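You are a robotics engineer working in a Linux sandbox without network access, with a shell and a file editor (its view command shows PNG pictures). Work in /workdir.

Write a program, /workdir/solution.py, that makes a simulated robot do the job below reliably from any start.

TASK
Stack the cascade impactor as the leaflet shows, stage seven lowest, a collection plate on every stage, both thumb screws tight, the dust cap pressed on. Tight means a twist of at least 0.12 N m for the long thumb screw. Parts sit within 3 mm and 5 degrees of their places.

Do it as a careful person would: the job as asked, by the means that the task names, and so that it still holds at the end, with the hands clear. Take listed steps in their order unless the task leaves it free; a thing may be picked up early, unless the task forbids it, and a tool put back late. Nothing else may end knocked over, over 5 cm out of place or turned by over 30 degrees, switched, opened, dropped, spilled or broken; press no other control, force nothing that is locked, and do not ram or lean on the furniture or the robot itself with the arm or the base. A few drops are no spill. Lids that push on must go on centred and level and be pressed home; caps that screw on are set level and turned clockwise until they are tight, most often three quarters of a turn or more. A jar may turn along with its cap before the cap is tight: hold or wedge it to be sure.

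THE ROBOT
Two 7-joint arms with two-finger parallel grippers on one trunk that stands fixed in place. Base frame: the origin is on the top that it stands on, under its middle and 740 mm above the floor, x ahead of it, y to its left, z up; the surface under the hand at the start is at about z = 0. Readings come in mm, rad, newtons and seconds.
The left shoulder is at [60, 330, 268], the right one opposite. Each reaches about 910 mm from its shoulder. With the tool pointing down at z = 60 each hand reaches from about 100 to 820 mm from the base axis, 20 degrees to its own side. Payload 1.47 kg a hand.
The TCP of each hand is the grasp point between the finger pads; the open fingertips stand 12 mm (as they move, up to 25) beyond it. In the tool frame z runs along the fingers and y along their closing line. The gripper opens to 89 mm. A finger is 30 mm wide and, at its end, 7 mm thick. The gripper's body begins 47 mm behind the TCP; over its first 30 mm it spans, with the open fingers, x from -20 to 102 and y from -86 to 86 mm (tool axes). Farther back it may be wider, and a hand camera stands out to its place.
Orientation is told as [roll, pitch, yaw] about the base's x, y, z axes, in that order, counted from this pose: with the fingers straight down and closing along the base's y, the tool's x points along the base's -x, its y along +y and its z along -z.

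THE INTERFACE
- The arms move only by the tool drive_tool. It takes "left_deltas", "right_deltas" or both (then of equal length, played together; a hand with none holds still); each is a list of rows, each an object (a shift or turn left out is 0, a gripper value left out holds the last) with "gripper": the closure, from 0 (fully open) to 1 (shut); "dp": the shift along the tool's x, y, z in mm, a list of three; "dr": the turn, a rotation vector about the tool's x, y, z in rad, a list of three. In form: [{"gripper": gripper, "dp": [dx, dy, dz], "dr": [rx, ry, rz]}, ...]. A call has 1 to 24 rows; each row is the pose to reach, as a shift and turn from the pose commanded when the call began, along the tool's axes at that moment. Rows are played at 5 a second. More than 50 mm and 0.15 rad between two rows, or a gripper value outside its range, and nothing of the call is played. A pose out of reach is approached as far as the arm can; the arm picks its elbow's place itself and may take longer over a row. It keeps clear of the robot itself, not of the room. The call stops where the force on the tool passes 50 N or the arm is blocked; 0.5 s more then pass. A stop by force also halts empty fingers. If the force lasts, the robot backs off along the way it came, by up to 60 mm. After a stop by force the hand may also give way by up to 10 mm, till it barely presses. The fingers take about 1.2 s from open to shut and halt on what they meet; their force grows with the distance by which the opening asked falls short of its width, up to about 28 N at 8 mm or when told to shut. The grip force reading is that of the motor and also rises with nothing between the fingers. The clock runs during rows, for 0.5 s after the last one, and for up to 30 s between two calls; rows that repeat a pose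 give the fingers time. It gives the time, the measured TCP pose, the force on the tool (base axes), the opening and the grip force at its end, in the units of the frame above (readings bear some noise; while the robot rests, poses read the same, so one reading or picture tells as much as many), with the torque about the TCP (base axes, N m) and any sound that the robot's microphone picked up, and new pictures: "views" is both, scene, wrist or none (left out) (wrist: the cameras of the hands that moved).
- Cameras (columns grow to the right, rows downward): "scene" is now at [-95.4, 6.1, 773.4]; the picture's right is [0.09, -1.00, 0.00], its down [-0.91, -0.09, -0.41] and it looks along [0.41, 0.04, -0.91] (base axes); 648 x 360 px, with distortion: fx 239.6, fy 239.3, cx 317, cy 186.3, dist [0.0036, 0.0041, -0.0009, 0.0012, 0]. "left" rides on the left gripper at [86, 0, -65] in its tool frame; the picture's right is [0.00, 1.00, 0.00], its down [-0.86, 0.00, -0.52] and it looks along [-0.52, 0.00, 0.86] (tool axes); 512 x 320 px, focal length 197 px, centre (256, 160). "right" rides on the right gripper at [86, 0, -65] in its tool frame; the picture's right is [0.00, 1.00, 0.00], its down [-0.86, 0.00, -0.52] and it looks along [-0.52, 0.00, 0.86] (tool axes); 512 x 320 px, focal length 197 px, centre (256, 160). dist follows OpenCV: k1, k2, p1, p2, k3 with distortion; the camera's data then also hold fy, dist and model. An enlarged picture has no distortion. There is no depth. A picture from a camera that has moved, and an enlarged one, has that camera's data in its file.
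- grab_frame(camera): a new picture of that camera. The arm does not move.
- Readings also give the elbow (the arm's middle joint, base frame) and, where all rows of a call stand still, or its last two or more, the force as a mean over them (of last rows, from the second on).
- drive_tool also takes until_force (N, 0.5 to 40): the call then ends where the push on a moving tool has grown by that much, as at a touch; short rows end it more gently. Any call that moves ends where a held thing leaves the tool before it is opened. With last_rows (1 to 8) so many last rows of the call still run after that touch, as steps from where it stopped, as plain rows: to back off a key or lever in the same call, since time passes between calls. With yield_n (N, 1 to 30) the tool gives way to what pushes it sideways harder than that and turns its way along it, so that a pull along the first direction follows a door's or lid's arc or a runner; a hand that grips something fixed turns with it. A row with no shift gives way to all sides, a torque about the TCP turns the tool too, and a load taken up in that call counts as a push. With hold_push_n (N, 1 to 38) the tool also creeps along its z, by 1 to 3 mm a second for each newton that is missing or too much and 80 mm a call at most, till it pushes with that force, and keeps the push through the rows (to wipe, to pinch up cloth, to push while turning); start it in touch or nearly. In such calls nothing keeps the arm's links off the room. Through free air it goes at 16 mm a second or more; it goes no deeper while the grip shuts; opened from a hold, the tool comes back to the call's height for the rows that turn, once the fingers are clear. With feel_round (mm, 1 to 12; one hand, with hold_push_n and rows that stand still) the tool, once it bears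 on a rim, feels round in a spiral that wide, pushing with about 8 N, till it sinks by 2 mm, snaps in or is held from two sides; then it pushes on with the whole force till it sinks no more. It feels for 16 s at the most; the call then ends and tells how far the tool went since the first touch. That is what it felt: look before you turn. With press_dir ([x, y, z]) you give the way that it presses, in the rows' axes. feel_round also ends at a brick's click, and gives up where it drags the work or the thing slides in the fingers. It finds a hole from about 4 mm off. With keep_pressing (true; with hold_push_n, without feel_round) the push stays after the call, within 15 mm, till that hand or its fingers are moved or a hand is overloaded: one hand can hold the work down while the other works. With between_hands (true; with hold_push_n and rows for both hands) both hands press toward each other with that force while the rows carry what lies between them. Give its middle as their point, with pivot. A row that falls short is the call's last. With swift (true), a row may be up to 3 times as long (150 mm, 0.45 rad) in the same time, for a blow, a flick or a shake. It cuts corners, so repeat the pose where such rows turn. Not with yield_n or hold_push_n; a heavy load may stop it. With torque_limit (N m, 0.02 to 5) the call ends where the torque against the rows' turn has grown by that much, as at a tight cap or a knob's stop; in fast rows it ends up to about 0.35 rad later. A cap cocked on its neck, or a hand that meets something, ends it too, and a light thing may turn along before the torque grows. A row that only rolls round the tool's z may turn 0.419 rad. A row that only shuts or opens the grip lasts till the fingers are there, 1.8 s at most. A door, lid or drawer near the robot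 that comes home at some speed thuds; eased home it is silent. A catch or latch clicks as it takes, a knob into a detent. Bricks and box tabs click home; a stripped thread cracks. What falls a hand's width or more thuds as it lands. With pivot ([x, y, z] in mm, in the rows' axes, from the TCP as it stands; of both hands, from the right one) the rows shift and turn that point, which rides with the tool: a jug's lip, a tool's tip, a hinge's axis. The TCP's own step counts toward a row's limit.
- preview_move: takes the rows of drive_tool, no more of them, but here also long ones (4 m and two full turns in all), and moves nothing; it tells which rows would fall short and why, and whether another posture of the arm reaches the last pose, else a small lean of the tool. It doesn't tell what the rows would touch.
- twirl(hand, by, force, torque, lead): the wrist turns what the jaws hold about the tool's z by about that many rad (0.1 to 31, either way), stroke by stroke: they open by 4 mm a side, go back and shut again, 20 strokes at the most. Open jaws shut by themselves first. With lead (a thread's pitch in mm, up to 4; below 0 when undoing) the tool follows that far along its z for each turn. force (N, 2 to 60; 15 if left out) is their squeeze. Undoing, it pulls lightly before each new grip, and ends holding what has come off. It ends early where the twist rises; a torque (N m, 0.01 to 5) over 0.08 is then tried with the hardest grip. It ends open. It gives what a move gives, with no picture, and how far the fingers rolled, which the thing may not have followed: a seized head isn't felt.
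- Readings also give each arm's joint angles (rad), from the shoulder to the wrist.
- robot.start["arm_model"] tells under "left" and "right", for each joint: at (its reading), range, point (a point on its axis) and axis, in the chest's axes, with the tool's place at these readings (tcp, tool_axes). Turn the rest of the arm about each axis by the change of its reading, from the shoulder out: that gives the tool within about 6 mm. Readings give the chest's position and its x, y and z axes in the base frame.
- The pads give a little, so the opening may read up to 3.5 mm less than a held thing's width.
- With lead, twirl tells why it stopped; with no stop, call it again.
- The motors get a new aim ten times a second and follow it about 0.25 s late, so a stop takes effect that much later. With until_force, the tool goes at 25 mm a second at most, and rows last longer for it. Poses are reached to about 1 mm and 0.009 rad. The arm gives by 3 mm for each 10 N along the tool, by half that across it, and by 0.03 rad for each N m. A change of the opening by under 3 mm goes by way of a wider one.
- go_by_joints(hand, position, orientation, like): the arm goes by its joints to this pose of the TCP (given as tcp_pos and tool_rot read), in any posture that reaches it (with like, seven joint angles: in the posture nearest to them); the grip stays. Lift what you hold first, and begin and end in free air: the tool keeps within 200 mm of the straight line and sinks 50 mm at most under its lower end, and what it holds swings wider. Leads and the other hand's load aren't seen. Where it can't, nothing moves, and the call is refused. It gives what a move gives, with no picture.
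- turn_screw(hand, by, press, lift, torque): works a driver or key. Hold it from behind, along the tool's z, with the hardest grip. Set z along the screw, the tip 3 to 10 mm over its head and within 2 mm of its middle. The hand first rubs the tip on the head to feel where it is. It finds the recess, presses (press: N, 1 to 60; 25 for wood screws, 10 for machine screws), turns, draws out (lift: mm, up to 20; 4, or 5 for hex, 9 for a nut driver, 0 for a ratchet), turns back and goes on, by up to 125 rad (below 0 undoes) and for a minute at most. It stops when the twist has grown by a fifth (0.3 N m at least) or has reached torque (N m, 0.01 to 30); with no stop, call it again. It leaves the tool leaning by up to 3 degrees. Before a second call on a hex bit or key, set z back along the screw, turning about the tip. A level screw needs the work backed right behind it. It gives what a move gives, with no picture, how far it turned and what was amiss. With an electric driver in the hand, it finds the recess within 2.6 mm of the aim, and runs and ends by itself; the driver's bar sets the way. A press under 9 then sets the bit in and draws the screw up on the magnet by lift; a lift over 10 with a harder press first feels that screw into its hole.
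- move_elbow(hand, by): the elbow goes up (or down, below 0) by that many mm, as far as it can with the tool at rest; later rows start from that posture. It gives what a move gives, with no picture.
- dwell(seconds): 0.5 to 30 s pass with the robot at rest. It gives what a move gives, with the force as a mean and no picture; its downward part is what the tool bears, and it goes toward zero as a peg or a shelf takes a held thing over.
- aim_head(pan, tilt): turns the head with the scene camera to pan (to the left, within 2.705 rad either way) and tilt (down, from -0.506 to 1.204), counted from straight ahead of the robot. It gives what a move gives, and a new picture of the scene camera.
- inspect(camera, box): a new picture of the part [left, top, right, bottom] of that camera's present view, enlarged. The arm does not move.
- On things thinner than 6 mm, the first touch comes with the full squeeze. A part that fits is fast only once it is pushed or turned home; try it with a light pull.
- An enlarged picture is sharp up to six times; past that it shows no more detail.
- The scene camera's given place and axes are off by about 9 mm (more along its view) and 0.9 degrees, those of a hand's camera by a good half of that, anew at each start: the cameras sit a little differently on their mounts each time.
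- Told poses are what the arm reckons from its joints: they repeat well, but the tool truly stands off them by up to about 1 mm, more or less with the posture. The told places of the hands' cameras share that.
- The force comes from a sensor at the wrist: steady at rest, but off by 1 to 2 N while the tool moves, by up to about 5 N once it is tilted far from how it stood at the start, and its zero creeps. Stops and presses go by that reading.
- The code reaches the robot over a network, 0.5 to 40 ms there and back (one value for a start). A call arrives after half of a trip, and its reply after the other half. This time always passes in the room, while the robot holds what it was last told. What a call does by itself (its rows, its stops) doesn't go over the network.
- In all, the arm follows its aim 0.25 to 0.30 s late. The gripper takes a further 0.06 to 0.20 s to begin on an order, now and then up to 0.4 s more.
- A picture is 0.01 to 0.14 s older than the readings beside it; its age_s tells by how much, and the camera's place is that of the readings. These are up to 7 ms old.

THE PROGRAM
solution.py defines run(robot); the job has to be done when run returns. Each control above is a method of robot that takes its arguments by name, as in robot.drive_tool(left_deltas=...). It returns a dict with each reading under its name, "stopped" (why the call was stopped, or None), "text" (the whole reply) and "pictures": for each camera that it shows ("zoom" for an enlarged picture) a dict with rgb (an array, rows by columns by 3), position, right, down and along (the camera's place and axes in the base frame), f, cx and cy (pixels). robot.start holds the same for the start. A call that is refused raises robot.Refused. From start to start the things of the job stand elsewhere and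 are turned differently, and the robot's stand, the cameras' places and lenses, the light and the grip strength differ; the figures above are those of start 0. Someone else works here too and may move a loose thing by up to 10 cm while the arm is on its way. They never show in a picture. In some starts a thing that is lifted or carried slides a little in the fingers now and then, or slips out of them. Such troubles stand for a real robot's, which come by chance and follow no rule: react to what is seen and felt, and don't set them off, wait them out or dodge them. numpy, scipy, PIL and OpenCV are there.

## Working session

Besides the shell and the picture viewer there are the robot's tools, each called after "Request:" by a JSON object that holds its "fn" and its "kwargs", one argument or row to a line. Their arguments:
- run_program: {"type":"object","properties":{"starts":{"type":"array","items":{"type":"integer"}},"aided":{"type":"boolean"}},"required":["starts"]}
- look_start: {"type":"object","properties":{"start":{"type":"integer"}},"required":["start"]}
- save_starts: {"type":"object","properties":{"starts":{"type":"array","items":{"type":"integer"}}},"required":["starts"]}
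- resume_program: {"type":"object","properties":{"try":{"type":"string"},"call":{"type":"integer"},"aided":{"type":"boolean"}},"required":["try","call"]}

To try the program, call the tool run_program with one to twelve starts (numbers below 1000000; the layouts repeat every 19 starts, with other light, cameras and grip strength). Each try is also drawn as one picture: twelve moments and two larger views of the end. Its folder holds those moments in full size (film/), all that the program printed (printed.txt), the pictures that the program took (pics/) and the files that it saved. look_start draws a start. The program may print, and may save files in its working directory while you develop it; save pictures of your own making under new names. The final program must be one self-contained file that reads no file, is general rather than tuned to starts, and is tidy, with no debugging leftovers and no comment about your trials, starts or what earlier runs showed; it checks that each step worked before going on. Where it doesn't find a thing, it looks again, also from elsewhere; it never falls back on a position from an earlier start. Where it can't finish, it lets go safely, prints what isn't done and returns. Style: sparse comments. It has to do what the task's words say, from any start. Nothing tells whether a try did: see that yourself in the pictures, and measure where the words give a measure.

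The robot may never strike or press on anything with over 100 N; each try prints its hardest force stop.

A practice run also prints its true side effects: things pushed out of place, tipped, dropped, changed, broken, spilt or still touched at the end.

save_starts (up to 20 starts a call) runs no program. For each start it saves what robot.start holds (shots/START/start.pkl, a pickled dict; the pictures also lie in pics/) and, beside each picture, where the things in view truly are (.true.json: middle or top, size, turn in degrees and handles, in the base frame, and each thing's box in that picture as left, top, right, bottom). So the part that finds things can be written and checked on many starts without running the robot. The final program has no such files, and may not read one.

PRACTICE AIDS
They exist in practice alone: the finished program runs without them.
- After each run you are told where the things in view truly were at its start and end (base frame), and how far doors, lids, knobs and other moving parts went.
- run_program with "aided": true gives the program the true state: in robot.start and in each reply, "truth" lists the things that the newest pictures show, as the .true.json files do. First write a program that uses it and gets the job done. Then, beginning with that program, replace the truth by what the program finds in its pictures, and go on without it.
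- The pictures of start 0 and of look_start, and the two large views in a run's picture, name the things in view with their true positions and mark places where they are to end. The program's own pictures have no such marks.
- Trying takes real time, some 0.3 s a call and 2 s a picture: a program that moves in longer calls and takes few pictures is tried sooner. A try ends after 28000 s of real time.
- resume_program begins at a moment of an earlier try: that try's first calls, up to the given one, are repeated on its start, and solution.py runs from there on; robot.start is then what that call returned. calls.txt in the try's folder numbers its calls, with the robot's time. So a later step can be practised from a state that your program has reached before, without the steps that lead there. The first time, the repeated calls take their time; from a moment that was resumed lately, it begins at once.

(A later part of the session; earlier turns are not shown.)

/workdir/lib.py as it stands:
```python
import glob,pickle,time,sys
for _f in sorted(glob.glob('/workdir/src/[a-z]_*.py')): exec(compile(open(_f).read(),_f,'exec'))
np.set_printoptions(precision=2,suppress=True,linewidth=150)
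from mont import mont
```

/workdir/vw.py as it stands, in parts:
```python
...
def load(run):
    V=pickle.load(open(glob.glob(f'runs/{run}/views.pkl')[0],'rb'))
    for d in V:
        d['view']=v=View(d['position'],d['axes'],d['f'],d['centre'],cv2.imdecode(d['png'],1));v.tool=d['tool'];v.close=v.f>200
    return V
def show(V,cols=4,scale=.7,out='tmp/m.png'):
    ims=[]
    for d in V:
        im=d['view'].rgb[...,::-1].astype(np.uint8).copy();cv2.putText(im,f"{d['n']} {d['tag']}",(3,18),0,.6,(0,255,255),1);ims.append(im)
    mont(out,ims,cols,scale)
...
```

```bash
cd /workdir && cat src/g_job.py; cat dev/hooks.py dev/full.py; cat st.py
```

```text
# ---------------------------------------------------------------- the job

STACKED = ['filter'] + [name for colour in STAGE_ORDER for name in (f'{colour} stage', 'plate')] + ['cone']
TIGHT = 0.18
YOKE_TOP = SEAT_HEIGHT + len(STAGE_ORDER) * STAGE_PITCH + CONE_SHOULDER + YOKE.height
SCREW_START, SCREW_HOME, CAP_DEPTH = 71.0, 65.3, 11.0


def kind_of(name):
    return {'filter': FILTER, 'plate': PLATE, 'cone': CONE}.get(name, STAGE)


def limited(vector, length):
    return unit(vector) * min(norm(vector), length)


class Job(Handling):
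    @property
    def base(self):
        return self.find('base')[0]

    def stacked(self, kind):
        return [thing for thing in self.stack if thing.kind is kind]

    def seat(self):
        """The middle of the shoulder on which the next stage rests."""
        stages = self.stacked(STAGE)
        return stages[-1].at + STAGE_PITCH * UP if stages else self.base.at + SEAT_HEIGHT * UP

    def locate(self, arm, outline, at, yaw=0.0, slack=8, sweep=0.0, depth=1.5):
        """The place and turn of an outline on the stack, whose height is known."""
        view = arm.close_up(at + outline[:, 0] @ turn(2, yaw).T, slack + 3)
        found, axes, score = view.fit(outline, at, turn(2, yaw), slack, depth, (0, 0, sweep))
        DEBUG('locate', at, found - at, round(yaw_of(axes) - wrap(yaw), 3), score)
        if score < 0.18:
            raise Trouble('the stack is not as it should be')
        return found, yaw_of(axes)

    def locate_seat(self, arm):
        at = self.locate(arm, spigot(0), self.seat(), slack=8 if self.stack else 25)[0]
        if not self.stacked(STAGE):
            self.base.at[:2], self.base.rough = at[:2], False
        return at

    def fetch(self, name, kind, goal, yaws=lambda: YAWS, lift=HOVER):
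        """Brings a part over its place, handing it on by way of the table where one arm cannot do it."""
        ways = {arm: self.plan_release([arm], ideal_load(kind), goal(), yaws(), lift) for arm in self.arms}
        costs = {arm: way.cost for arm, way in ways.items() if way}
        if not costs:
            raise Blocked(f'no hand gets at the place of the {name}')
        placers = {arm: costs[arm] - min(costs.values()) for arm in sorted(costs, key=costs.get)}
        for _ in range(3):
            arm = next((arm for arm in self.arms if arm.load), None) or self.pick(name, placers)
            upright = abs(arm.load.axes[0, 2]) < 0.1 or kind is SCREW
            for _ in range(3 * upright):
                way = self.plan_release([arm], arm.load, goal(), yaws(), lift)
                if way and self.approach(way):
                    return arm, yaw_of(way.axes)
            self.set_aside(arm, list(placers))
        raise Trouble(f'the {name} could not be brought to its place')

    def stack_part(self, name):
        kind = kind_of(name)
        inlay = kind in (PLATE, FILTER)
        rest = LUG_HEIGHT * UP * inlay
        arm, yaw = self.fetch(name, kind, lambda: self.seat() + rest)
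        for _ in range(4):
            self.check_load(arm)
            goal = self.locate_seat(arm) + rest
            # the play of each joint is used to keep the stack plumb
            plumb = limited((self.base.at - goal) * [0.7, 0.7, 0], 0 if inlay else 0.45)
            gap = self.lower(arm, goal + plumb, yaw, 5 if inlay else 8)
            DEBUG('placed', name, 'gap', gap, arm.read('force'), arm.pose[0] + arm.pose[1] @ arm.load.at - goal, 'drift', (goal - self.base.at)[:2])
            if gap > (2.2 if inlay else 3):
                arm.shift((HOVER - gap) * UP, step=15)
                continue
            thing = self.let_go(arm)
            at = self.locate(arm, kind.outline, goal)[0]
            if apart(at, goal) < 1.7:
                thing.at = np.r_[at[:2], (self.seat() + rest)[2]]
                return self.stack.append(thing)
            thing.at = at + 2 * UP
            if not self.take(arm, thing, arm.aim[1]):
                break
        raise Trouble(f'the {name} does not go into its seat')

    def step_aside(self, arm, distance):
        """Shifts the hand along the fingers' closing line, to the freer side, so as to see past the load."""
        tcp, axes = arm.aim
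        places = [tcp + side * distance * axes[:, 1] for side in (1, -1)]
        q, reached = follow(arm.hand, np.array([arm.joints] * 2), np.array(places), axes)
        room = np.where(reached, self.space(arm).clearance(q), -1)
        if room.max() < 3 or not arm.move(places[np.argmax(np.minimum(room, 30) - awkwardness(q))]):
            raise Trouble('no room to look past the load')

    def fit_yoke(self):
        base, cone = self.base, self.stacked(CONE)[0]
        arm, yaw = self.fetch('yoke', YOKE, lambda: cone.at + CONE_SHOULDER * UP, lambda: base.yaw + YAWS[::12])
        for _ in range(4):
            self.step_aside(arm, 85)
            self.check_load(arm)
            goal = self.locate(arm, CONE.outline, cone.at)[0] + CONE_SHOULDER * UP
            foot, base.yaw = self.locate(arm, FOOTPRINT, base.at, base.yaw, 3, 0.12)
            base.at[:2], cone.at[:2] = foot[:2], goal[:2]
            yaw += wrap(base.yaw - yaw, np.pi)
            gap = self.lower(arm, goal, yaw, 33)
            DEBUG('placed yoke gap', gap, arm.read('force'), arm.pose[0] + arm.pose[1] @ arm.load.at - goal, 'drift', (goal - base.at)[:2])
            if gap < 5:
                yoke = self.let_go(arm)
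                yoke.at = cone.at + CONE_SHOULDER * UP
                yoke.yaw = self.locate(arm, YOKE.outline, yoke.at, base.yaw, 3, 0.12)[1]
                return self.stack.append(yoke)
            arm.shift((HOVER - gap) * UP, step=8)
        raise Trouble('the yoke does not go over the tube')

    def post(self, side):
        return self.base.at + side * POST_SPAN * heading(self.base.yaw)

    def yoke_slope(self, arm, side):
        """How far the yoke's end at this side is tipped down."""
        yoke = self.stacked(YOKE)[0]
        view = arm.close_up(yoke.at + YOKE.outline[:, 0] @ turn(2, yoke.yaw).T)
        at, axes, score = view.fit(YOKE.outline, yoke.at, turn(2, yoke.yaw), 3, 0, (0, 0.12, 0.12))
        DEBUG('yoke', at - yoke.at, round(yaw_of(axes) - wrap(yoke.yaw), 3), round(-side * axes[2, 0], 3), score)
        yoke.yaw = yaw_of(axes)
        return -side * axes[2, 0]

    def enter_yoke(self, arm, side, yaw):
        """Threads the held screw through the yoke, which would tip unfelt if the tip missed the hole."""
        yoke = self.stacked(YOKE)[0]
        for nudge in (0, 0, 0.7, -0.7, 1.4, -1.4):
            self.check_load(arm)
            level = self.yoke_slope(arm, side)
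            hole = yoke.at + side * POST_SPAN * heading(yoke.yaw) + YOKE.height * UP
            arm.move(*arm.load.tool_pose(hole + 24 * UP, yaw), step=10)
            view = arm.close_up(hole, 15)
            self.check_tip(arm, view, 4)
            hole, _, score = view.fit(YOKE_HOLE, hole, np.eye(3), 5, pivot=np.zeros(3))
            DEBUG('hole', hole, score)
            if score < 0.2:
                continue
            aim = hole + nudge * heading(yaw)
            arm.move(*arm.load.tool_pose(aim + 2.5 * UP, yaw), step=5)
            arm.settle(arm.load.at, aim, 0.2)
            if arm.shift(-6.5 * UP, step=0.8, until_force=3) and self.yoke_slope(arm, side) - level < 0.045:
                if arm.shift(-25 * UP, step=2, until_force=3):
                    return hole
            arm.move(arm.load.tool_pose(aim + 30 * UP, yaw)[0], step=3)
        raise Trouble('the screw does not go through the yoke')

    def insert_screw(self, side):
        arm, yaw = self.fetch('screw', SCREW, lambda: self.post(side) + SCREW_HOME * UP, lift=170)
        hole = self.enter_yoke(arm, side, yaw)
        along = heading(self.base.yaw)
        slant = (self.post(side) - hole) @ along
        post = self.post(side) - (slant - np.clip(slant, -1.5, 1.5)) * along
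        arm.move(arm.load.tool_pose(post + (YOKE_TOP - 45) * UP, yaw)[0], step=4, until_force=3)
        for aim in [post, *(post + 2.5 * heading(YAWS[::6]))]:
            if arm.move(arm.load.tool_pose(aim + (POST_HEIGHT + 4) * UP, yaw)[0], step=5, until_force=4):
                arm.shift(-14 * UP, step=1, until_force=4)
            DEBUG('post', arm.height_over(post), arm.read('force'))
            if abs(arm.height_over(post) - SCREW_START + 0.5) < 2.6:
                break
            arm.shift(max(POST_HEIGHT + 4 - arm.height_over(post), 3) * UP, step=3)
        else:
            raise Trouble('the screw does not find its post')
        screw, arm.load = Thing(SCREW, aim + SCREW_START * UP), None
        self.stack.append(screw)
        arm.grip(SCREW.width + FINGER_GAP)
        arm.move(grasp_pose(SCREW, screw.at, DOWN), down(yaw), step=5)
        self.run_down(arm, screw)
        arm.shift(80 * UP, step=15)

    def run_down(self, arm, screw):
        """Spins a screw in with long, light strokes until it is nearly home."""
        while screw.at[2] > SCREW_HOME + 0.5:
            stroke = min(5.6, (screw.at[2] - SCREW_HOME - 0.3) / THREAD_PITCH * 2 * np.pi)
            arm.roll(-stroke / 2 - joint_signs(arm.hand)[6] * arm.joints[6], SCREW.width + 8)
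            if not arm.roll(stroke, SCREW.width - 3, torque_limit=0.08):
                break
            screw.at[2] -= stroke / (2 * np.pi) * THREAD_PITCH
            arm.grip(SCREW.width + 8)
            arm.move(grasp_pose(SCREW, screw.at, DOWN))
        DEBUG('run down to', screw.at[2])
        arm.grip(SCREW.width + FINGER_GAP)

    def tighten(self, side):
        screw = min(self.stacked(SCREW), key=lambda thing: apart(thing.at, self.post(side)))
        arm = self.reach(lambda: self.plan_grasp(screw, self.arms, [0.0]))
        arm.grip(SCREW.width + FINGER_GAP)
        seen = examine(arm.close_up(screw.at + SCREW.outline[:, 0], SCREW.border), SCREW, screw.at, 10)
        DEBUG('knob', screw.at, seen and (seen.at, seen.score))
        if seen and apart(seen.at, screw.at) < 4:
            screw.at = seen.at
        tcp = grasp_pose(SCREW, screw.at, DOWN)
        if not (arm.move(tcp + 20 * UP, step=15) and arm.move(tcp, step=4, until_force=5)):
            raise Trouble('the knob is not where it should be')
        for torque in (TIGHT, TIGHT, 0.8 * TIGHT, 0.8 * TIGHT):
            if arm.twirl(11.0, torque):
                break
            arm.move(tcp)
        else:
            raise Trouble('the screw does not get tight')
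        arm.grip(SCREW.width + FINGER_GAP)
        arm.shift(80 * UP, step=15)
        self.check_home(arm, side)

    def check_home(self, arm, side):
        """A knob that is not down on the yoke seems shifted away from the camera."""
        cone = self.stacked(CONE)[0]
        tube = self.locate(arm, TUBE_TOP, cone.at + CONE.height * UP, depth=0)[0]
        home = self.post(side) + SCREW_HOME * UP + (tube - cone.at) * [1, 1, 0]
        view = arm.close_up(home + SCREW.outline[:, 0], SCREW.border)
        at = view.fit(SCREW.outline, home, np.eye(3), 10)[0]
        ray = at + SCREW.height * UP - view.position
        DEBUG('home', at - home, 'proud', -(at - home)[:2] @ ray[:2] / (ray[:2] @ ray[:2]) * ray[2])

    def put_cap(self):
        cone = self.stacked(CONE)[0]
        arm, yaw = self.fetch('cap', CAP, lambda: cone.at + (CONE.height - CAP_DEPTH) * UP)
        for _ in range(4):
            self.check_load(arm)
            goal = self.locate(arm, TUBE_TOP, cone.at + CONE.height * UP, depth=0)[0] - CAP_DEPTH * UP
            gap = self.lower(arm, goal, yaw, CAP_DEPTH + 3)
            DEBUG('cap', gap, arm.read('force'))
            if gap < CAP_DEPTH / 2:
                cap = self.let_go(arm)
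                cap.at = goal
                return self.stack.append(cap)
            arm.shift((HOVER - gap) * UP, step=15)
        raise Trouble('the cap does not go over the tube')

    def press_cap(self):
        cap = self.stacked(CAP)[0]
        arm = self.reach(lambda: self.plan_grasp(cap, self.arms, [0.0]))
        arm.grip(50)
        top = self.locate(arm, CAP.outline, cap.at, depth=0)[0] + (CAP.height + fingertip(4)) * UP
        arm.grip(4)
        if arm.move(top + 30 * UP, step=15) and arm.move(top + 4 * UP, step=5, until_force=4):
            arm.shift(-9 * UP, step=1, until_force=4)
            arm.drive([{}] * 10, hold_push_n=22)
        proud, push = arm.pose[0][2] - top[2], arm.read('force')[2]
        DEBUG('pressed', arm.pose[0] - top, arm.read('force'))
        arm.shift(HOVER * UP, step=15)
        if abs(proud) > 3 or push < 15:
            raise Trouble('the cap is not home')

    def review_stack(self, name):
        """Looks whether the stack is still in its place, and whether the next part has come to lie on it."""
        base, cones = self.base, self.stacked(CONE)
        outline, top = (TUBE_TOP, cones[0].at + CONE.height * UP) if cones else (spigot(0), self.seat())
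        poses = [(top + 150 * UP, down(yaw), 0) for yaw in YAWS]
        arm = self.reach(lambda: self.plan([a for a in self.arms if a.calibrated], poses, hand_spheres(FULL_OPENING), 0))
        arm.grip(FULL_OPENING)
        outline = np.vstack([outline + np.outer([1, 0, 0], top[2] * UP), FOOTPRINT])
        view = arm.picture()
        fits = [view.fit(outline, base.at + by, turn(2, base.yaw), 16, 0, (0, 0, 0.5))
                for by in grid(*[np.arange(-105, 106, 30)] * 2, [0])]
        at, axes, score = max(fits, key=lambda fit: fit[2])
        DEBUG('review', base.at, at, base.yaw, yaw_of(axes), score)
        if score > 0.2 and apart(at, base.at) > 3:
            twist, origin = wrap(yaw_of(axes) - base.yaw), base.at
            for thing in self.stack + [base]:
                thing.at, thing.yaw = at + turn(2, twist) @ (thing.at - origin), thing.yaw + twist
        self.scan(view, False)
        if name in STACKED:
            kind = kind_of(name)
            at = self.seat() + 3 * UP
            seen = examine(arm.close_up(at + kind.outline[:, 0], 25), kind, at, 20, 2)
            DEBUG('on top', seen and (seen.name, seen.at, seen.score))
            if seen and seen.name == name and seen.score > 0.3:
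                seen.relayed = True
                self.things.append(seen)

    def free_hands(self, keep=None):
        """Lifts the hands clear, and puts down what they still hold."""
        for arm in self.arms:
            arm.aim = arm.pose
            if arm.load and arm.call('dwell', seconds=1.5) and not arm.holds():
                arm.load = None
                self.doubt(arm.pose[0])
            if not arm.load and arm.opening < 30:
                arm.grip(min(arm.read('grip_width') + FINGER_GAP, FULL_OPENING))
            for _ in range(5):
                if self.space(arm).clearance(arm.joints)[0] < 10 and arm.pose[0][2] < 400 or arm.pose[0][2] < 130:
                    arm.shift(45 * UP, step=5)
        for arm in self.arms:
            if arm.load and arm.load.thing.kind is not keep:
                self.set_aside(arm, self.arms)

    def attempt(self, name, step):
        done = len(self.stack)
        for trial in range(6):
            try:
                if trial:
                    self.free_hands(keep=SCREW)
                    if any(arm.calibrated for arm in self.arms):
                        self.review_stack(name)
                return len(self.stack) > done or step()
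            except Trouble as trouble:
                print(f'{name}: {trouble}')
                DEBUG('TROUBLE', name, trouble)
        raise Trouble('gave up after six attempts')

    def give_up(self):
        try:
            self.free_hands()
        except Trouble:
            for arm in self.arms:
                if arm.load:
                    arm.load = None
                    arm.shift(-arm.pose[0][2] * UP, step=5, until_force=3)
                    arm.grip(FULL_OPENING)
                    arm.shift(HOVER * UP)

    def steps(self):
        return ([(name, partial(self.stack_part, name)) for name in STACKED] + [('yoke', self.fit_yoke)]
                + [('screw', partial(self.insert_screw, side)) for side in (1, -1)]
                + [('tightening', partial(self.tighten, side)) for side in (-1, 1)]
                + [('cap', self.put_cap), ('pressing the cap', self.press_cap)])


def run(robot):
    job = Job(robot)
    steps = [('survey', job.prepare)] + job.steps()
    try:
        while steps:
            job.attempt(*steps[0])
            del steps[0]
            DEBUG(_state(job))
        print('The impactor is assembled.')
    except Trouble as trouble:
        print(f"Stopped: {trouble}. Not done: {', '.join(name for name, _ in steps)}.")
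        job.give_up()
import pickle,time,traceback,sys
np.set_printoptions(precision=2,suppress=True,linewidth=400,legacy='1.25')
_log=open('debug.txt','w');_V=[];_S={'n':0,'truth':None}
def DEBUG(*a): print(_S['n'],*[round(float(x),2) if isinstance(x,(float,np.floating)) else x for x in a],file=_log,flush=True)
_call=Arm.call
def _c(self,control,**a):
    r=_call(self,control,**a)
    _S['n']+=1
    x=[l for l in r['text'].split('\n') if l and not l.startswith(('left_','right_','chest','head','time','truth')) and 'joints allow' not in l and 'f, cx and cy' not in l and 'every row is in reach' not in l]
    if x and control!='grab_frame': DEBUG('   *',control,self.hand,' | '.join(x)[:400])
    if r.get('truth') and control=='grab_frame': _S['truth']=r['truth']
    return r
Arm.call=_c
_pic=Arm.picture
def _p(self,box=None):
    v=_pic(self,box);f=sys._getframe(1)
    if f.f_code.co_name=='close_up': f=f.f_back
    _V.append(dict(n=_S['n'],tag=f.f_code.co_name,hand=self.hand,position=v.position,axes=v.axes,f=v.f,centre=v.centre,tool=v.tool,offset=self.camera_offsets[-1],truth=_S['truth'] if box is None else None,
        load=self.load and (self.load.thing.name,self.load.at,self.load.axes),png=cv2.imencode('.png',v.rgb.astype(np.uint8))[1]))
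    return v
Arm.picture=_p
def _save(j):
    pickle.dump(_V,open('views.pkl','wb'))
    print('cpu %.0f'%time.process_time())
_K={k.name:k for k in (BASE,STAGE,PLATE,FILTER,CONE,YOKE,SCREW,CAP)}
def _t(t): return {**t.__dict__,'kind':t.kind.name}
def _u(d):
    t=Thing(_K[d['kind']],d['at']);t.__dict__.update({**d,'kind':t.kind});return t
def _state(j):
    s=dict(things=[_t(t) for t in j.things],stack=[_t(t) for t in j.stack],rest={k:getattr(j,k) for k in('fixtures','screw_stand','cells','unseen','on_table')},
      arms=[dict(d={k:getattr(a,k) for k in('aim','opening','mount','calibrated','camera_offsets')},load=a.load and (_t(a.load.thing),a.load.at,a.load.axes)) for a in j.arms],
      readings={k:v for k,v in j.readings.items() if k not in('pictures','truth')},n=_S['n'])
    pickle.dump(s,open(f"state{_S['n']}.pkl",'wb'));return 'STATE'
def _restore(robot,s):
    pic=dict(position=np.zeros(3),right=[1.,0,0],down=[0,1.,0],along=[0,0,1.],f=197.0,cx=256,cy=160,rgb=np.zeros((320,512,3),np.uint8))
    robot.start.update({**s['readings'],**robot.start,'pictures':{'left':pic,'right':pic}})
    j=Job(robot);j.things=[_u(d) for d in s['things']];j.stack=[_u(d) for d in s['stack']];j.__dict__.update(s['rest']);_S['n']=s['n']
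    for a,d in zip(j.arms,s['arms']):
        a.__dict__.update(d['d'])
        if d['load']: a.load=Load(_u(d['load'][0]),(np.zeros(3),np.eye(3)),*d['load'][1:])
    return j
def truth(j,arm):
    r=arm.call('inspect',camera=arm.hand,box=[216,150,296,250])
    DEBUG('T',*[(t['name'][-5:],*map(int,t['centre'][:2]),int(t['yaw']),t['tilt'],*map(int,t['foot_top_z'])) for t in r.get('truth',[]) if t['name'][-4:] in('crew','yoke','cone',' cap','base')])
_MISS=[]
def MISS(): return _MISS.pop(0) if _MISS else 0
_run=run;_J=[]
_init=Job.__init__
def _i(self,robot): _init(self,robot);_J.append(self)
Job.__init__=_i
def side_view(j):
    b=j.base;poses=[(b.at+190*heading(a)+190*UP,down(a+np.pi,-0.75),0) for a in b.yaw+np.array([1.2,1.57,1.9,-1.2,-1.57,-1.9])]
    arm=j.reach(lambda:j.plan(j.arms,poses,hand_spheres(89),0));arm.grip(89)
    arm.close_up(b.at+grid([-60,60],[-60,60],[0,230]));arm.close_up(b.at+grid([-50,50],[-50,50],[205]))
def run(robot):
    try:
        _run(robot)
        j=_J[0];r=j.call('grab_frame',camera=min(j.arms,key=lambda a:apart(a.pose[0],j.base.at)).hand)
        DEBUG('END',*[(t['name'][:3],*map(int,t['centre'][:2]),t['tilt'],int(t['foot_top_z'][0])) for t in sorted(r.get('truth',[]),key=lambda t:t['foot_top_z'][0])])
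        if SIDE_VIEW: side_view(j)
    except Exception: print(traceback.format_exc()[-500:])
    _save(None)
SIDE_VIEW=True
from lib import *
import lib
lib.DEBUG=DEBUG=lambda *a:print('   D',*a)
_K={k.name:k for k in (BASE,STAGE,PLATE,FILTER,CONE,YOKE,SCREW,CAP)}
def _u(d):
    t=Thing(_K[d['kind']],d['at']);t.__dict__.update({**d,'kind':t.kind});return t
class R0: pass
def restore(run,n,verbose=True):
    s=pickle.load(open(f'runs/{run}/state{n}.pkl','rb'));r=R0()
    pic=dict(position=np.zeros(3),right=[1.,0,0],down=[0,1.,0],along=[0,0,1.],f=197.0,cx=256,cy=160,rgb=np.zeros((320,512,3),np.uint8))
    r.start={**s['readings'],'pictures':{'left':pic,'right':pic}}
    j=Job(r);j.things=[_u(d) for d in s['things']];j.stack=[_u(d) for d in s['stack']];j.__dict__.update(s['rest'])
    for a,d in zip(j.arms,s['arms']):
        a.__dict__.update(d['d'])
        def jump(q,a=a):
            if verbose: print('jump',a.hand,a.joints,'->',q)
            j.readings[a.hand+'_joint angles']=q;p,ax=tool_pose(a.hand,q);j.readings[a.hand+'_tcp_pos']=p;a.aim=p,ax
            j.readings[a.hand+'_tool_rot']=Rotation.from_matrix(ax@DOWN).as_euler('xyz')
        a.jump=jump
    return j
def states(run): return sorted(int(p.split('state')[-1][:-4]) for p in glob.glob(f'runs/{run}/state*.pkl'))
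```

```bash
cd /workdir && cat src/c_vision.py
```

```text
# ---------------------------------------------------------------- pictures

def edge_field(image):
    """Edge strength relative to the local contrast, as a vector at twice the angle of the edge's normal."""
    smooth = cv2.GaussianBlur(image, (0, 0), 0.8)
    gx, gy = cv2.Sobel(smooth, -1, 1, 0) / 8, cv2.Sobel(smooth, -1, 0, 1) / 8
    xx, yy, xy = (gx * gx).sum(2), (gy * gy).sum(2), (gx * gy).sum(2)
    energy = xx + yy
    scale = cv2.dilate(energy, np.ones((5, 5))) + 4 * np.median(energy[::3, ::3]) + 0.3
    return np.dstack([(xx - yy) / scale, 2 * xy / scale])


def without_shadows(field):
    levels = (127.5 + 127 * field).astype(np.uint8)
    return field + 1 - np.dstack([cv2.medianBlur(part, 13) for part in cv2.split(levels)]) / np.float32(127)


def lookup(image, uv, border=cv2.BORDER_CONSTANT):
    flat = np.clip(uv, -9999, 9999).astype(np.float32).reshape(-1, uv.shape[-2], 2)
    values = cv2.remap(image, flat, None, cv2.INTER_LINEAR, borderMode=border)
    return values.reshape(uv.shape[:-1] + image.shape[2:])


def distinct(ranked, spacing, count):
    kept = []
    while len(ranked) and len(kept) < count:
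        kept.append(ranked[0])
        ranked = ranked[norm(ranked - ranked[0]) > spacing]
    return np.array(kept)


class View:
    def __init__(self, position, axes, f, centre, rgb):
        self.position, self.axes, self.f, self.centre = position, axes, f, np.array(centre)
        self.rgb = np.asarray(rgb, np.float32)
        self.size = np.array(self.rgb.shape[1::-1])
        self.fields = {}
        self.told = self.tool = None
        self.close = False

    @classmethod
    def of(cls, picture):
        rgb, f, centre = picture['rgb'], picture['f'], (picture['cx'] - 0.5, picture['cy'] - 0.5)
        if 'dist' in picture:
            lens = np.array([[f, 0, centre[0]], [0, f, centre[1]], [0, 0, 1]])
            rgb = cv2.undistort(np.ascontiguousarray(rgb), lens, np.array(picture['dist'], float))
        axes = spin(rotvec(np.stack([picture[k] for k in ('right', 'down', 'along')], 1)))
        return cls(np.array(picture['position'], float), axes, f, centre, rgb)

    def pixels(self, points):
        seen = (points - self.position) @ self.axes
        return seen[..., :2] / np.maximum(seen[..., 2:], 1) * self.f + self.centre

    def on_plane(self, uv, z):
        rays = np.insert((uv - self.centre) / self.f, 2, 1, -1) @ self.axes.T
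        return self.position + rays * (z - self.position[2]) / np.minimum(rays[..., 2:], -0.05)

    def frames(self, points):
        uv = self.pixels(points)
        return np.all((uv > 1) & (uv < self.size - 2), -1)

    def grain(self, points):
        """The stretch of the table that a pixel covers."""
        steps = np.stack([self.pixels(points + e) - self.pixels(points) for e in np.eye(3)[:2]], -1)
        return np.maximum(np.abs(np.linalg.det(steps)), 1e-6) ** -0.5

    def colours(self, points):
        return lookup(self.rgb, self.pixels(points), cv2.BORDER_REPLICATE)

    def edges(self, blur=0):
        if not self.fields:
            self.fields[0] = without_shadows(edge_field(self.rgb)) if self.close else edge_field(self.rgb)
        if blur not in self.fields:
            self.fields[blur] = cv2.GaussianBlur(self.fields[0], (0, 0), blur)
        return self.fields[blur]

    def match(self, outline, at, axes, blur=0):
        """How well an outline lies on edges, from about 0 to 1, for one pose or many."""
        seen_axes = (axes.swapaxes(-1, -2) @ self.axes).astype(np.float32)
        outline = outline.astype(np.float32)
        points = outline[:, 0] @ seen_axes + ((at - self.position) @ self.axes).astype(np.float32)[..., None, :]
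        ways = outline[:, 1] @ seen_axes
        flat = points[..., :2] / np.maximum(points[..., 2:], 1)
        dx, dy = np.moveaxis(ways[..., :2] - flat * ways[..., 2:], -1, 0)
        field = lookup(self.edges(blur), flat * self.f + self.centre.astype(np.float32))
        along = (field[..., 0] * (dy * dy - dx * dx) - 2 * field[..., 1] * dx * dy) / (dx * dx + dy * dy + 1e-9)
        return along.mean(-1)

    def facing(self, outline, at, axes):
        return outline[((self.position - at - outline[:, 0] @ axes.T) * (outline[:, 2] @ axes.T)).sum(1) > 0]

    def fit(self, outline, at, axes, across, depth=0.0, turns=(0, 0, 0), pivot=None):
        """The best (place, axes, match) of an outline within the given ranges, found from coarse to fine."""
        outline = self.facing(outline, at, axes)
        pivot = np.median(outline[:, 0, 2]) * UP if pivot is None else pivot
        ranges = np.r_[np.broadcast_to(across, 2), depth, turns]
        free = np.flatnonzero(ranges)

        def poses(values):
            x = np.zeros((len(values), 6))
            x[:, free] = values
            middle = at + axes @ pivot + x[:, :2] @ axes[:, :2].T
            rays = self.position - middle
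            turned = axes @ spin(x[:, 3:])
            return middle + rays * x[:, 2:3] / (rays @ axes[:, 2:]) - turned @ pivot, turned

        places, turned = poses(np.vstack([np.zeros(len(free)), np.eye(len(free)) * 1e-3]))
        uv = self.pixels(places[:, None] + outline[:, 0] @ turned.transpose(0, 2, 1))
        per_pixel = np.minimum(1e-3 / np.maximum(norm(uv[1:] - uv[0]).max(1), 1e-9), ranges[free])
        step = 1.0
        while np.prod(2 * np.round(ranges[free] / per_pixel / step) + 1) > 2500:
            step *= 1.2
        tried = grid(*[np.arange(-n, n + 1) for n in np.round(ranges[free] / per_pixel / step)]) * step
        around = grid(*[[-1, 0, 1]] * len(free))
        around = around[np.abs(around).sum(1) <= 2]
        while True:
            scores = self.match(outline[::2] if step > 2 else outline, *poses(tried * per_pixel), int(step / 1.7))
            best = distinct(tried[np.argsort(-scores)[:300]], 1.5 * max(step, 1), 14 if step > 0.7 else 3)
            if step < 0.1:
                place, turned = poses(best[:1] * per_pixel)
                return place[0], turned[0], float(scores.max())
            step *= 0.7
            tried = (best[:, None] + around * step).reshape(-1, len(free))
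            tried = np.clip(tried, -ranges[free] / per_pixel, ranges[free] / per_pixel)


# ---------------------------------------------------------------- finding things

def shade(view, at, z, radii):
    """Colours on circles round a part's axis, relative to the table's colour."""
    around = heading(np.linspace(0, 2 * np.pi, 24, endpoint=False))
    own = view.colours(np.vstack([at * [1, 1, 0] + z * UP + r * around for r in radii]))
    table = view.colours(np.vstack([at * [1, 1, 0] + z * UP + (max(radii) + r) * around for r in (18, 25, 32)]))
    return own / np.maximum(np.median(table, 0), 1)


def colour_name(shades):
    hue, saturation, value = cv2.cvtColor(np.median(shades, 0).reshape(1, 1, 3), cv2.COLOR_RGB2HSV)[0, 0]
    if saturation > 0.33 and saturation * value > 0.2:
        return min(HUES, key=lambda name: abs(wrap(hue - HUES[name], 360)))
    return 'black' if value < 0.55 else 'grey'


def unbroken(view, outline, at, axes):
    """Whether every side of a round outline lies on edges."""
    outline = view.facing(outline, at, axes)
    sides = bearing(outline[:, 0].T) % (2 * np.pi) // (np.pi / 3)
    return min(view.match(outline[sides == k], at, axes) for k in range(6)) > 0.12


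def examine(view, kind, at, across, depth=0.0, yaw=None):
    """The thing with the shape of this kind that stands near a place, or None."""
    sweep = {BASE: np.pi / 2 if yaw is None else 0.1, YOKE: 0.1}.get(kind, 0)
    if kind in (PLATE, FILTER):
        foot, _, score = view.fit(FILTER.outline, at, np.eye(3), across, depth)
        face = shade(view, foot, foot[2] + 10, (5, 10, 14, 16)).mean(1)
        kind = FILTER if score > 0.48 and face.mean() > 1.25 and face.std() < 0.07 * face.mean() else PLATE
    at, axes, score = view.fit(kind.outline, at, turn(2, yaw or 0.0), across, depth, (0, 0, sweep))
    colour, right = None, False
    if kind is STAGE:
        colour = colour_name(shade(view, at, at[2] + 20, (19, 22, 25)))
        right = colour != 'grey' and score > 0.25
    elif kind in (PLATE, FILTER):
        right = score > 0.3 and colour_name(shade(view, at, at[2] + 10, (5, 10, 18))) == 'grey'
    elif kind is CAP:
        right = score > 0.42 and colour_name(shade(view, at, at[2] + 15, (3, 7))) == 'red'
    elif kind is SCREW:
        face = shade(view, at, at[2] + 155, (2, 5, 8)).mean(1)
        right = score > 0.42 and face.mean() < 0.7 and face.std() < 0.07 * face.mean()
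    elif kind is CONE:
        bore = shade(view, at, at[2] + 62, (1, 2.5)).mean()
        right = score > 0.27 and bore < 0.8 and colour_name(shade(view, at, at[2] + 24, (20, 24))) == 'grey'
    elif kind is BASE:
        right = score > 0.29 and view.match(POSTS, at, axes) > 0.15
    elif kind is YOKE:
        right = score > 0.35
    if right and (kind in (CONE, BASE, YOKE) or unbroken(view, kind.outline, at, axes)):
        return Thing(kind, at, bearing(axes[:, 0]), colour, score)
    return None


def ring_peaks(field, radius):
    """Pixels round which edges form a circle of this radius, the clearest first."""
    v, u = np.mgrid[-int(radius) - 3:int(radius) + 4, -int(radius) - 3:int(radius) + 4]
    band = np.exp(-0.5 * ((np.hypot(u, v) - radius) / 0.7) ** 2)
    angle = 2 * np.arctan2(v, u)
    response = sum(cv2.filter2D(field[..., k], -1, band * wave(angle) / band.sum())
                   for k, wave in enumerate((np.cos, np.sin)))
    peaks = np.argwhere((response > 0.17) & (response == cv2.dilate(response, np.ones((13, 13)))))
    return peaks[np.argsort(-response[tuple(peaks.T)])]


def legible(view, points, zoom=1):
    steep = apart(points, view.position) < 1.45 * view.position[2]
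    return view.frames(points) & (view.grain(points) < 2.1 * zoom) & steep


def bare(view, at, radius):
    """Whether the table shows no edge round a place."""
    steps = np.arange(-radius, radius + 0.1, 1.5)
    patch = grid(steps, steps, [0.0]).reshape(len(steps), len(steps), 3)
    grey = cv2.GaussianBlur(np.log(view.colours(at * [1, 1, 0] + patch) + 10), (0, 0), 1)
    contrast = np.abs(grey - cv2.GaussianBlur(grey, (0, 0), 3)).max(2)
    return np.percentile(contrast[norm(patch) < radius], 98) < 0.03


def detect(view, in_sight, depth):
    """All parts that a picture shows; in_sight tells which points it can show at all."""
    cells = grid(np.arange(-330, 880, 30.0), np.arange(-930, 931, 30.0), [0.0])
    cells = cells[legible(view, cells)]
    if len(cells) < 4:
        return []
    pitch = float(np.clip(np.median(view.grain(cells)), 0.9, 1.4))
    xs, ys = (np.arange(cells[:, k].min() - 45, cells[:, k].max() + 45, pitch) for k in (0, 1))
    ground = grid(xs, ys, [0.0]).reshape(len(xs), len(ys), 3)
    flat = view.colours(ground)
    field = edge_field(flat) * view.frames(ground)[..., None]
    guesses = []
    for kinds, radius, z in (([STAGE, CONE], 28, 18), ([STAGE], 22, 22), ([PLATE], 19.3, 10), ([CAP], 11.5, 14),
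                             ([BASE], 22, 38), ([BASE], 28, 34), ([SCREW], 11.7, 163)):
        shrink = 1 - z / view.position[2]
        if shrink < 0.3:
            continue
        tops = view.position + (ground[tuple(ring_peaks(field, radius / shrink / pitch).T)] - view.position) * shrink
        for top in tops[in_sight(tops)][:25]:
            colour = colour_name(shade(view, top, z, (0.4 * radius, 0.75 * radius)))
            suits = {STAGE: colour != 'grey', CAP: colour == 'red', SCREW: shade(view, top, z, (3, 7)).mean() < 0.7}
            foot = top * [1, 1, 0]
            guesses += [(kind, foot + STAND_FLOOR * UP * (kind is SCREW), None) for kind in kinds
                        if suits.get(kind, colour == 'grey')]
    brightness = cv2.GaussianBlur(flat.max(2), (0, 0), 1)
    table = cv2.resize(cv2.medianBlur(brightness[::6, ::6].astype(np.uint8), 25), brightness.shape[::-1])
    for blob in cv2.findContours((brightness < 0.6 * table).astype(np.uint8), cv2.RETR_LIST, cv2.CHAIN_APPROX_NONE)[0]:
        middle, (a, b), angle = cv2.minAreaRect(ground[blob[:, 0, 1], blob[:, 0, 0], :2].astype(np.float32))
        if 135 < max(a, b) < 175 and 26 < min(a, b) < 58:
            at = view.position + (np.r_[middle, 0] - view.position) * (1 - 5.5 / view.position[2])
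            if in_sight(at[None])[0]:
                guesses.append((YOKE, at * [1, 1, 0], np.radians(angle + 90 * (b > a))))
    found = []
    for kind, at, yaw in guesses:
        if not any(thing.kind is kind and apart(thing.at, at) < 8 for thing in found):
            thing = examine(view, kind, at, 6, depth, yaw)
            if thing:
                top = thing.at + (at[2] + kind.height / 2) * UP if kind is not SCREW else thing.at + kind.height * UP
                level = view.on_plane(view.pixels(top), top[2] - thing.at[2] + at[2])
                thing.at = np.r_[level[:2], at[2]]
                found.append(thing)
    kept = []
    for thing in sorted(found, key=lambda t: -t.score * t.kind.width):
        if not any(overlap(thing, other) for other in kept):
            kept.append(thing)
    return [thing for thing in kept
            if view.frames(thing.at + thing.kind.outline[:, 0] @ turn(2, thing.yaw).T).mean() > 0.95]


LEAFLET_HALF_WIDTH, LEAFLET_RUN, LEAFLET_HEIGHT, LEAFLET_FOOT, TABLE_DEPTH = 210.0, 140.0, 264.0, 190.0, 900.0


def find_leaflet(view):
    """The middle of the leaflet's front edge and the bearing in which it leans back, or None."""
    def sheet(across, up):
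        return np.stack(np.broadcast_arrays(up * LEAFLET_RUN, across * LEAFLET_HALF_WIDTH, up * LEAFLET_HEIGHT), -1)

    grey = np.log(view.rgb.mean(2) + 10)
    ink = np.minimum(cv2.morphologyEx(grey, cv2.MORPH_BLACKHAT, np.ones((7, 7))), 0.3)
    ink = cv2.GaussianBlur(ink, (0, 0), 3)
    inside = sheet(*grid(np.linspace(-0.85, 0.85, 7), np.linspace(0.1, 0.8, 5)).T)
    beside = sheet(*np.vstack([grid([-1.2, 1.2], [0.1, 0.4, 0.8]), grid([-0.7, 0, 0.7], [-0.1, 1.15])]).T)
    places = grid(np.arange(150, 800, 15.0), np.arange(-550, 550, 15.0), [0.0])
    corners = sheet(np.array([-1, 1, 1, -1, -1]), np.array([0, 0, 1, 1, 0]))
    outline = np.vstack([line(a, b, (-1, 0, 0.5), 8) for a, b in zip(corners, corners[1:])])
    fits = []
    for yaw in np.arange(-1.4, 1.41, 0.1):
        on, off = (lookup(ink, view.pixels(places[:, None] + points @ turn(2, yaw).T)) for points in (inside, beside))
        printed = np.sqrt(on).mean(1) - 0.5 * np.sqrt(off).mean(1)
        fits.append(view.fit(outline, places[printed.argmax()], turn(2, yaw), 70, 0, (0, 0, 0.08)))

    def merit(fit):
        paper, table = (lookup(grey, view.pixels(fit[0] + sheet(*np.vstack([
            grid(np.linspace(-1, 1, 20), [-out]), grid([-1 - out, 1 + out], np.linspace(0, 0.5, 8))]).T) @ fit[1].T))
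            for out in (-0.02, 0.04))
        return fit[2] + np.clip(paper - table, 0, 0.25).mean()

    fits = sorted(fits, key=merit)[-8:]
    at, axes, score = max(fits + [view.fit(outline, *fit[:2], 25, 30, (0, 0, 0.12)) for fit in fits], key=merit)
    return (view.on_plane(view.pixels(at), 0), bearing(axes[:, 0])) if score > 0.22 else None


def leaflet_blocks(at, yaw):
    fronts = np.arange(8) / 8 * LEAFLET_RUN
    return [block(at + (front + LEAFLET_FOOT) / 2 * heading(yaw), (k + 1) / 8 * LEAFLET_HEIGHT, 8,
                  ((LEAFLET_FOOT - front) / 2, LEAFLET_HALF_WIDTH + 10), yaw) for k, front in enumerate(fronts)]


def find_wall(view, at, yaw):
    """A point and the bearing of the wall, from the dark ledge at the table's back behind the leaflet."""
    grey = np.log(view.rgb.mean(2) + 10)
    along = np.r_[-700:-250:15, 250:700:15][:, None]
    best = []
    for angle in yaw + np.arange(-0.22, 0.221, 0.015):
        for distance in np.arange(200, 400, 5.0):
            ledge = at + distance * heading(angle) + along * heading(angle + np.pi / 2)
            front, dark, back = (lookup(grey, view.pixels(ledge + d * heading(angle)), cv2.BORDER_REPLICATE)
                                 for d in (-25, 0, 55))
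            best.append((np.clip(np.minimum(front, back) - dark, 0, 0.3).mean(), distance, angle))
    score, distance, angle = max(best)
    if score < 0.04:
        distance, angle = 220, yaw
    return at + (distance + 10) * heading(angle), angle
```

```bash
cd /workdir && ls runs | tail -30 && cat vw.py lib.py t13.py build.py ed.py lg.sh && python3 vw.py 021_start_97 side_view 2>&1 | tail -3; ls runs/021*97* | head -50
```

```text
015_start80
016_start80
017_start80
018_start80
019_start80
020_start80
021_start100
021_start101
021_start102
021_start103
021_start104
021_start105
021_start106
021_start95
021_start96
021_start97
021_start98
021_start99
022_start100
022_start104
022_start95
022_start96
023_start96
024_start100
024_start104
024_start3
024_start5
024_start9
024_start98
025_start100
from lib import *
def load(run):
    V=pickle.load(open(glob.glob(f'runs/{run}/views.pkl')[0],'rb'))
    for d in V:
        d['view']=v=View(d['position'],d['axes'],d['f'],d['centre'],cv2.imdecode(d['png'],1));v.tool=d['tool'];v.close=v.f>200
    return V
def show(V,cols=4,scale=.7,out='tmp/m.png'):
    ims=[]
    for d in V:
        im=d['view'].rgb[...,::-1].astype(np.uint8).copy();cv2.putText(im,f"{d['n']} {d['tag']}",(3,18),0,.6,(0,255,255),1);ims.append(im)
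    mont(out,ims,cols,scale)
if __name__=='__main__':
    V=load(sys.argv[1]);a=sys.argv[2:]
    show([d for d in V if d['tag'] in a or str(d['n']) in a or any('-' in x and int(x.split('-')[0])<=d['n']<=int(x.split('-')[1]) for x in a)])
import glob,pickle,time,sys
for _f in sorted(glob.glob('/workdir/src/[a-z]_*.py')): exec(compile(open(_f).read(),_f,'exec'))
np.set_printoptions(precision=2,suppress=True,linewidth=150)
from mont import mont
from chk import *
from multiprocessing import Pool
import json
M=pickle.load(open('tmp/maps.pkl','rb'))
KINDS={k.name:k for k in (BASE,STAGE,PLATE,FILTER,CONE,YOKE,SCREW,CAP)}
class R0: pass
import lib;lib.DEBUG=lambda *a:BL.append(1);BL=[]
def job(lay):
    r=R0();r.start=pickle.load(open(f'shots/{lay}/start.pkl','rb'));j=Job(r)
    things,j.fixtures,_=M[lay]
    L=pickle.load(open(glob.glob(f'runs/01[012]_start{57+lay}/log.pkl')[0],'rb'));T=uniq(L['T'])
    for k,at,yaw,c,s in things:
        if k not in('plate','filter'): j.note(Thing(KINDS[k],at,yaw,c,s))
    for t in T:
        n=short(t['name']);k=KINDS.get(n.split()[-1])
        if k: j.note(Thing(k,[*t['centre'][:2],8*(k is SCREW)],np.radians(t['yaw']),n.split()[0] if k is STAGE else None,1))
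    j.on_table+=[t.at for t in j.things]
    for a in j.arms:
        def jump(q,a=a):
            j.readings[a.hand+'_joint angles']=q;p,ax=tool_pose(a.hand,q);j.readings[a.hand+'_tcp_pos']=p
            j.readings[a.hand+'_tool_rot']=Rotation.from_matrix(ax@DOWN).as_euler('xyz');j.jumps+=1
        j.jumps=0;a.jump=jump;jump(j.parks(a)[0])
    return j
def one(lay):
    BL.clear();j=job(lay);out=[];t0=time.time();b=j.base;post=0
    for name in STACKED+['yoke','screw','screw','cap']:
        kind=KINDS[name.split()[-1]];h=j.seat()[2];yaws=YAWS;lift=HOVER;goal=b.at+h*UP
        if kind is YOKE: goal=goal+32*UP;yaws=b.yaw+np.array([0,np.pi])
        if kind is CAP: goal=goal+52*UP
        if kind is SCREW: goal=b.at+(1,-1)[post]*60*heading(b.yaw)+64*UP;post+=1;lift=170
        tag=name[:3]
        try:
            ways={a:j.plan_release([a],ideal_load(kind),goal,yaws,lift) for a in j.arms}
            costs={a:w.cost for a,w in ways.items() if w}
            if not costs: raise Trouble('noplace')
            pl={a:costs[a]-min(costs.values()) for a in sorted(costs,key=costs.get)}
            for _ in range(2):
                thing,way=j.choose(sorted(j.named(name),key=lambda t:(not t.relayed,apart(t.at,b.at))),pl);a=way.arm
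                tag+=':'+a.hand[0]+('%.1f'%way.cost if way.cost>1.2 else '')
                j.approach(way);j.things.remove(thing);a.load=Load(thing,(way.tcp,way.axes),thing.at,turn(2,yaw_of(way.axes)))
                up=abs(a.load.axes[0,2])<.1
                if not up: tag+='(lean%.1f)'%a.load.axes[0,2]
                w=(up or kind is SCREW) and j.plan_release([a],a.load,goal,yaws,lift)
                if w:
                    if w.cost>1.2: tag+='>%.1f'%w.cost
                    j.approach(w);a.load=None;break
                for spot in j.free_spots(thing,[a,list(pl)[0]]):
                    w=j.plan_release([a],a.load,spot,YAWS)
                    if w and j.plan_grasp(Thing(kind,spot,yaw_of(w.axes)),list(pl),[0]): break
                else: raise Trouble('nospot')
                j.approach(w);a.load=None;thing.at,thing.yaw,thing.relayed=spot,yaw_of(w.axes),True;j.things.append(thing)
        except Trouble as e:
            tag+=' !!'+str(e)[:14]
            for a in j.arms: a.load=None
            if len(j.named(name))>=j.lacking(name)>0: j.things.remove(j.named(name)[0])
        j.stack.append(Thing(kind,goal,b.yaw,name.split()[0] if kind is STAGE else None))
        if len(tag)>7 or '.' in tag: out.append(tag)
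    print(lay,'%.0fs'%(time.time()-t0),j.jumps,'blocked',len(BL),' '.join(out),flush=True)
if __name__=='__main__':
    with Pool(2) as p: p.map(one,[int(x) for x in sys.argv[1:]] or sorted(M),1)
import sys,glob,base64,zlib
parts=sorted(glob.glob('/workdir/src/[a-z]_*.py'))
s=''.join(open(p).read().rstrip('\n')+'\n' for p in parts)
for extra in sys.argv[1:]:
    if extra.endswith('.pkl'): s+='\nimport base64,zlib\nSTATE=pickle.loads(zlib.decompress(base64.b64decode(%r)))\n'%base64.b64encode(zlib.compress(open(extra,'rb').read()))
    else: s+='\n\n'+open(extra).read()
open('/workdir/solution.py','w').write(s)
compile(s,'solution.py','exec')
print(len(s.split('\n')),'lines')
def edit(p,*pairs):
    p='/workdir/'+p;s=open(p).read()
    for a,b in pairs:
        assert a in s,(p,a)
        s=s.replace(a,b)
    open(p,'w').write(s)
def swap(p,start,end,new):
    p='/workdir/'+p;s=open(p).read();a=s.index(start);b=s.index(end,a+1) if end else len(s)
    open(p,'w').write(s[:a]+new+s[b:])
#!/bin/bash
# lg.sh run from to [width]
awk -v a=$2 -v b=$3 '$1+0>=a && $1+0<=b' runs/$1/debug.txt | sed 's/the force on the tool changed by as much as was asked.*/touch/; s/array(//g; s/  */ /g' | sed "s/hardest press of base, trunk or arm so far: [0-9]* N | stops so far: [0-9]*//" | grep -v "STATE\|\(left\|right\) $" | cut -c1-${4:-210}
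    V=pickle.load(open(glob.glob(f'runs/{run}/views.pkl')[0],'rb'))
                       ~~~~~~~~~~~~~~~~~~~~~~~~~~~~~~~~~~^^^
IndexError: list index out of range
calls.txt
debug.txt
film
film.png
pics
printed.txt
solution.py
state138.pkl
state164.pkl
state184.pkl
state204.pkl
state231.pkl
state271.pkl
state292.pkl
state324.pkl
state351.pkl
state375.pkl
state397.pkl
state428.pkl
state450.pkl
state503.pkl
state51.pkl
state533.pkl
state565.pkl
state629.pkl
state826.pkl
state836.pkl
state846.pkl
state872.pkl
state882.pkl
state98.pkl
views.pkl
```

```bash
cd /workdir && cat > t30.py <<'EOF'
from vw import *
V=[]
for r in (96,97,102,105,106):
    V+=[d for d in load(f'021_start{r}') if d['tag']=='side_view']
print(len(V));show(V,4,.9)
EOF
OMP_NUM_THREADS=1 python3 t30.py
```

```text
10
```

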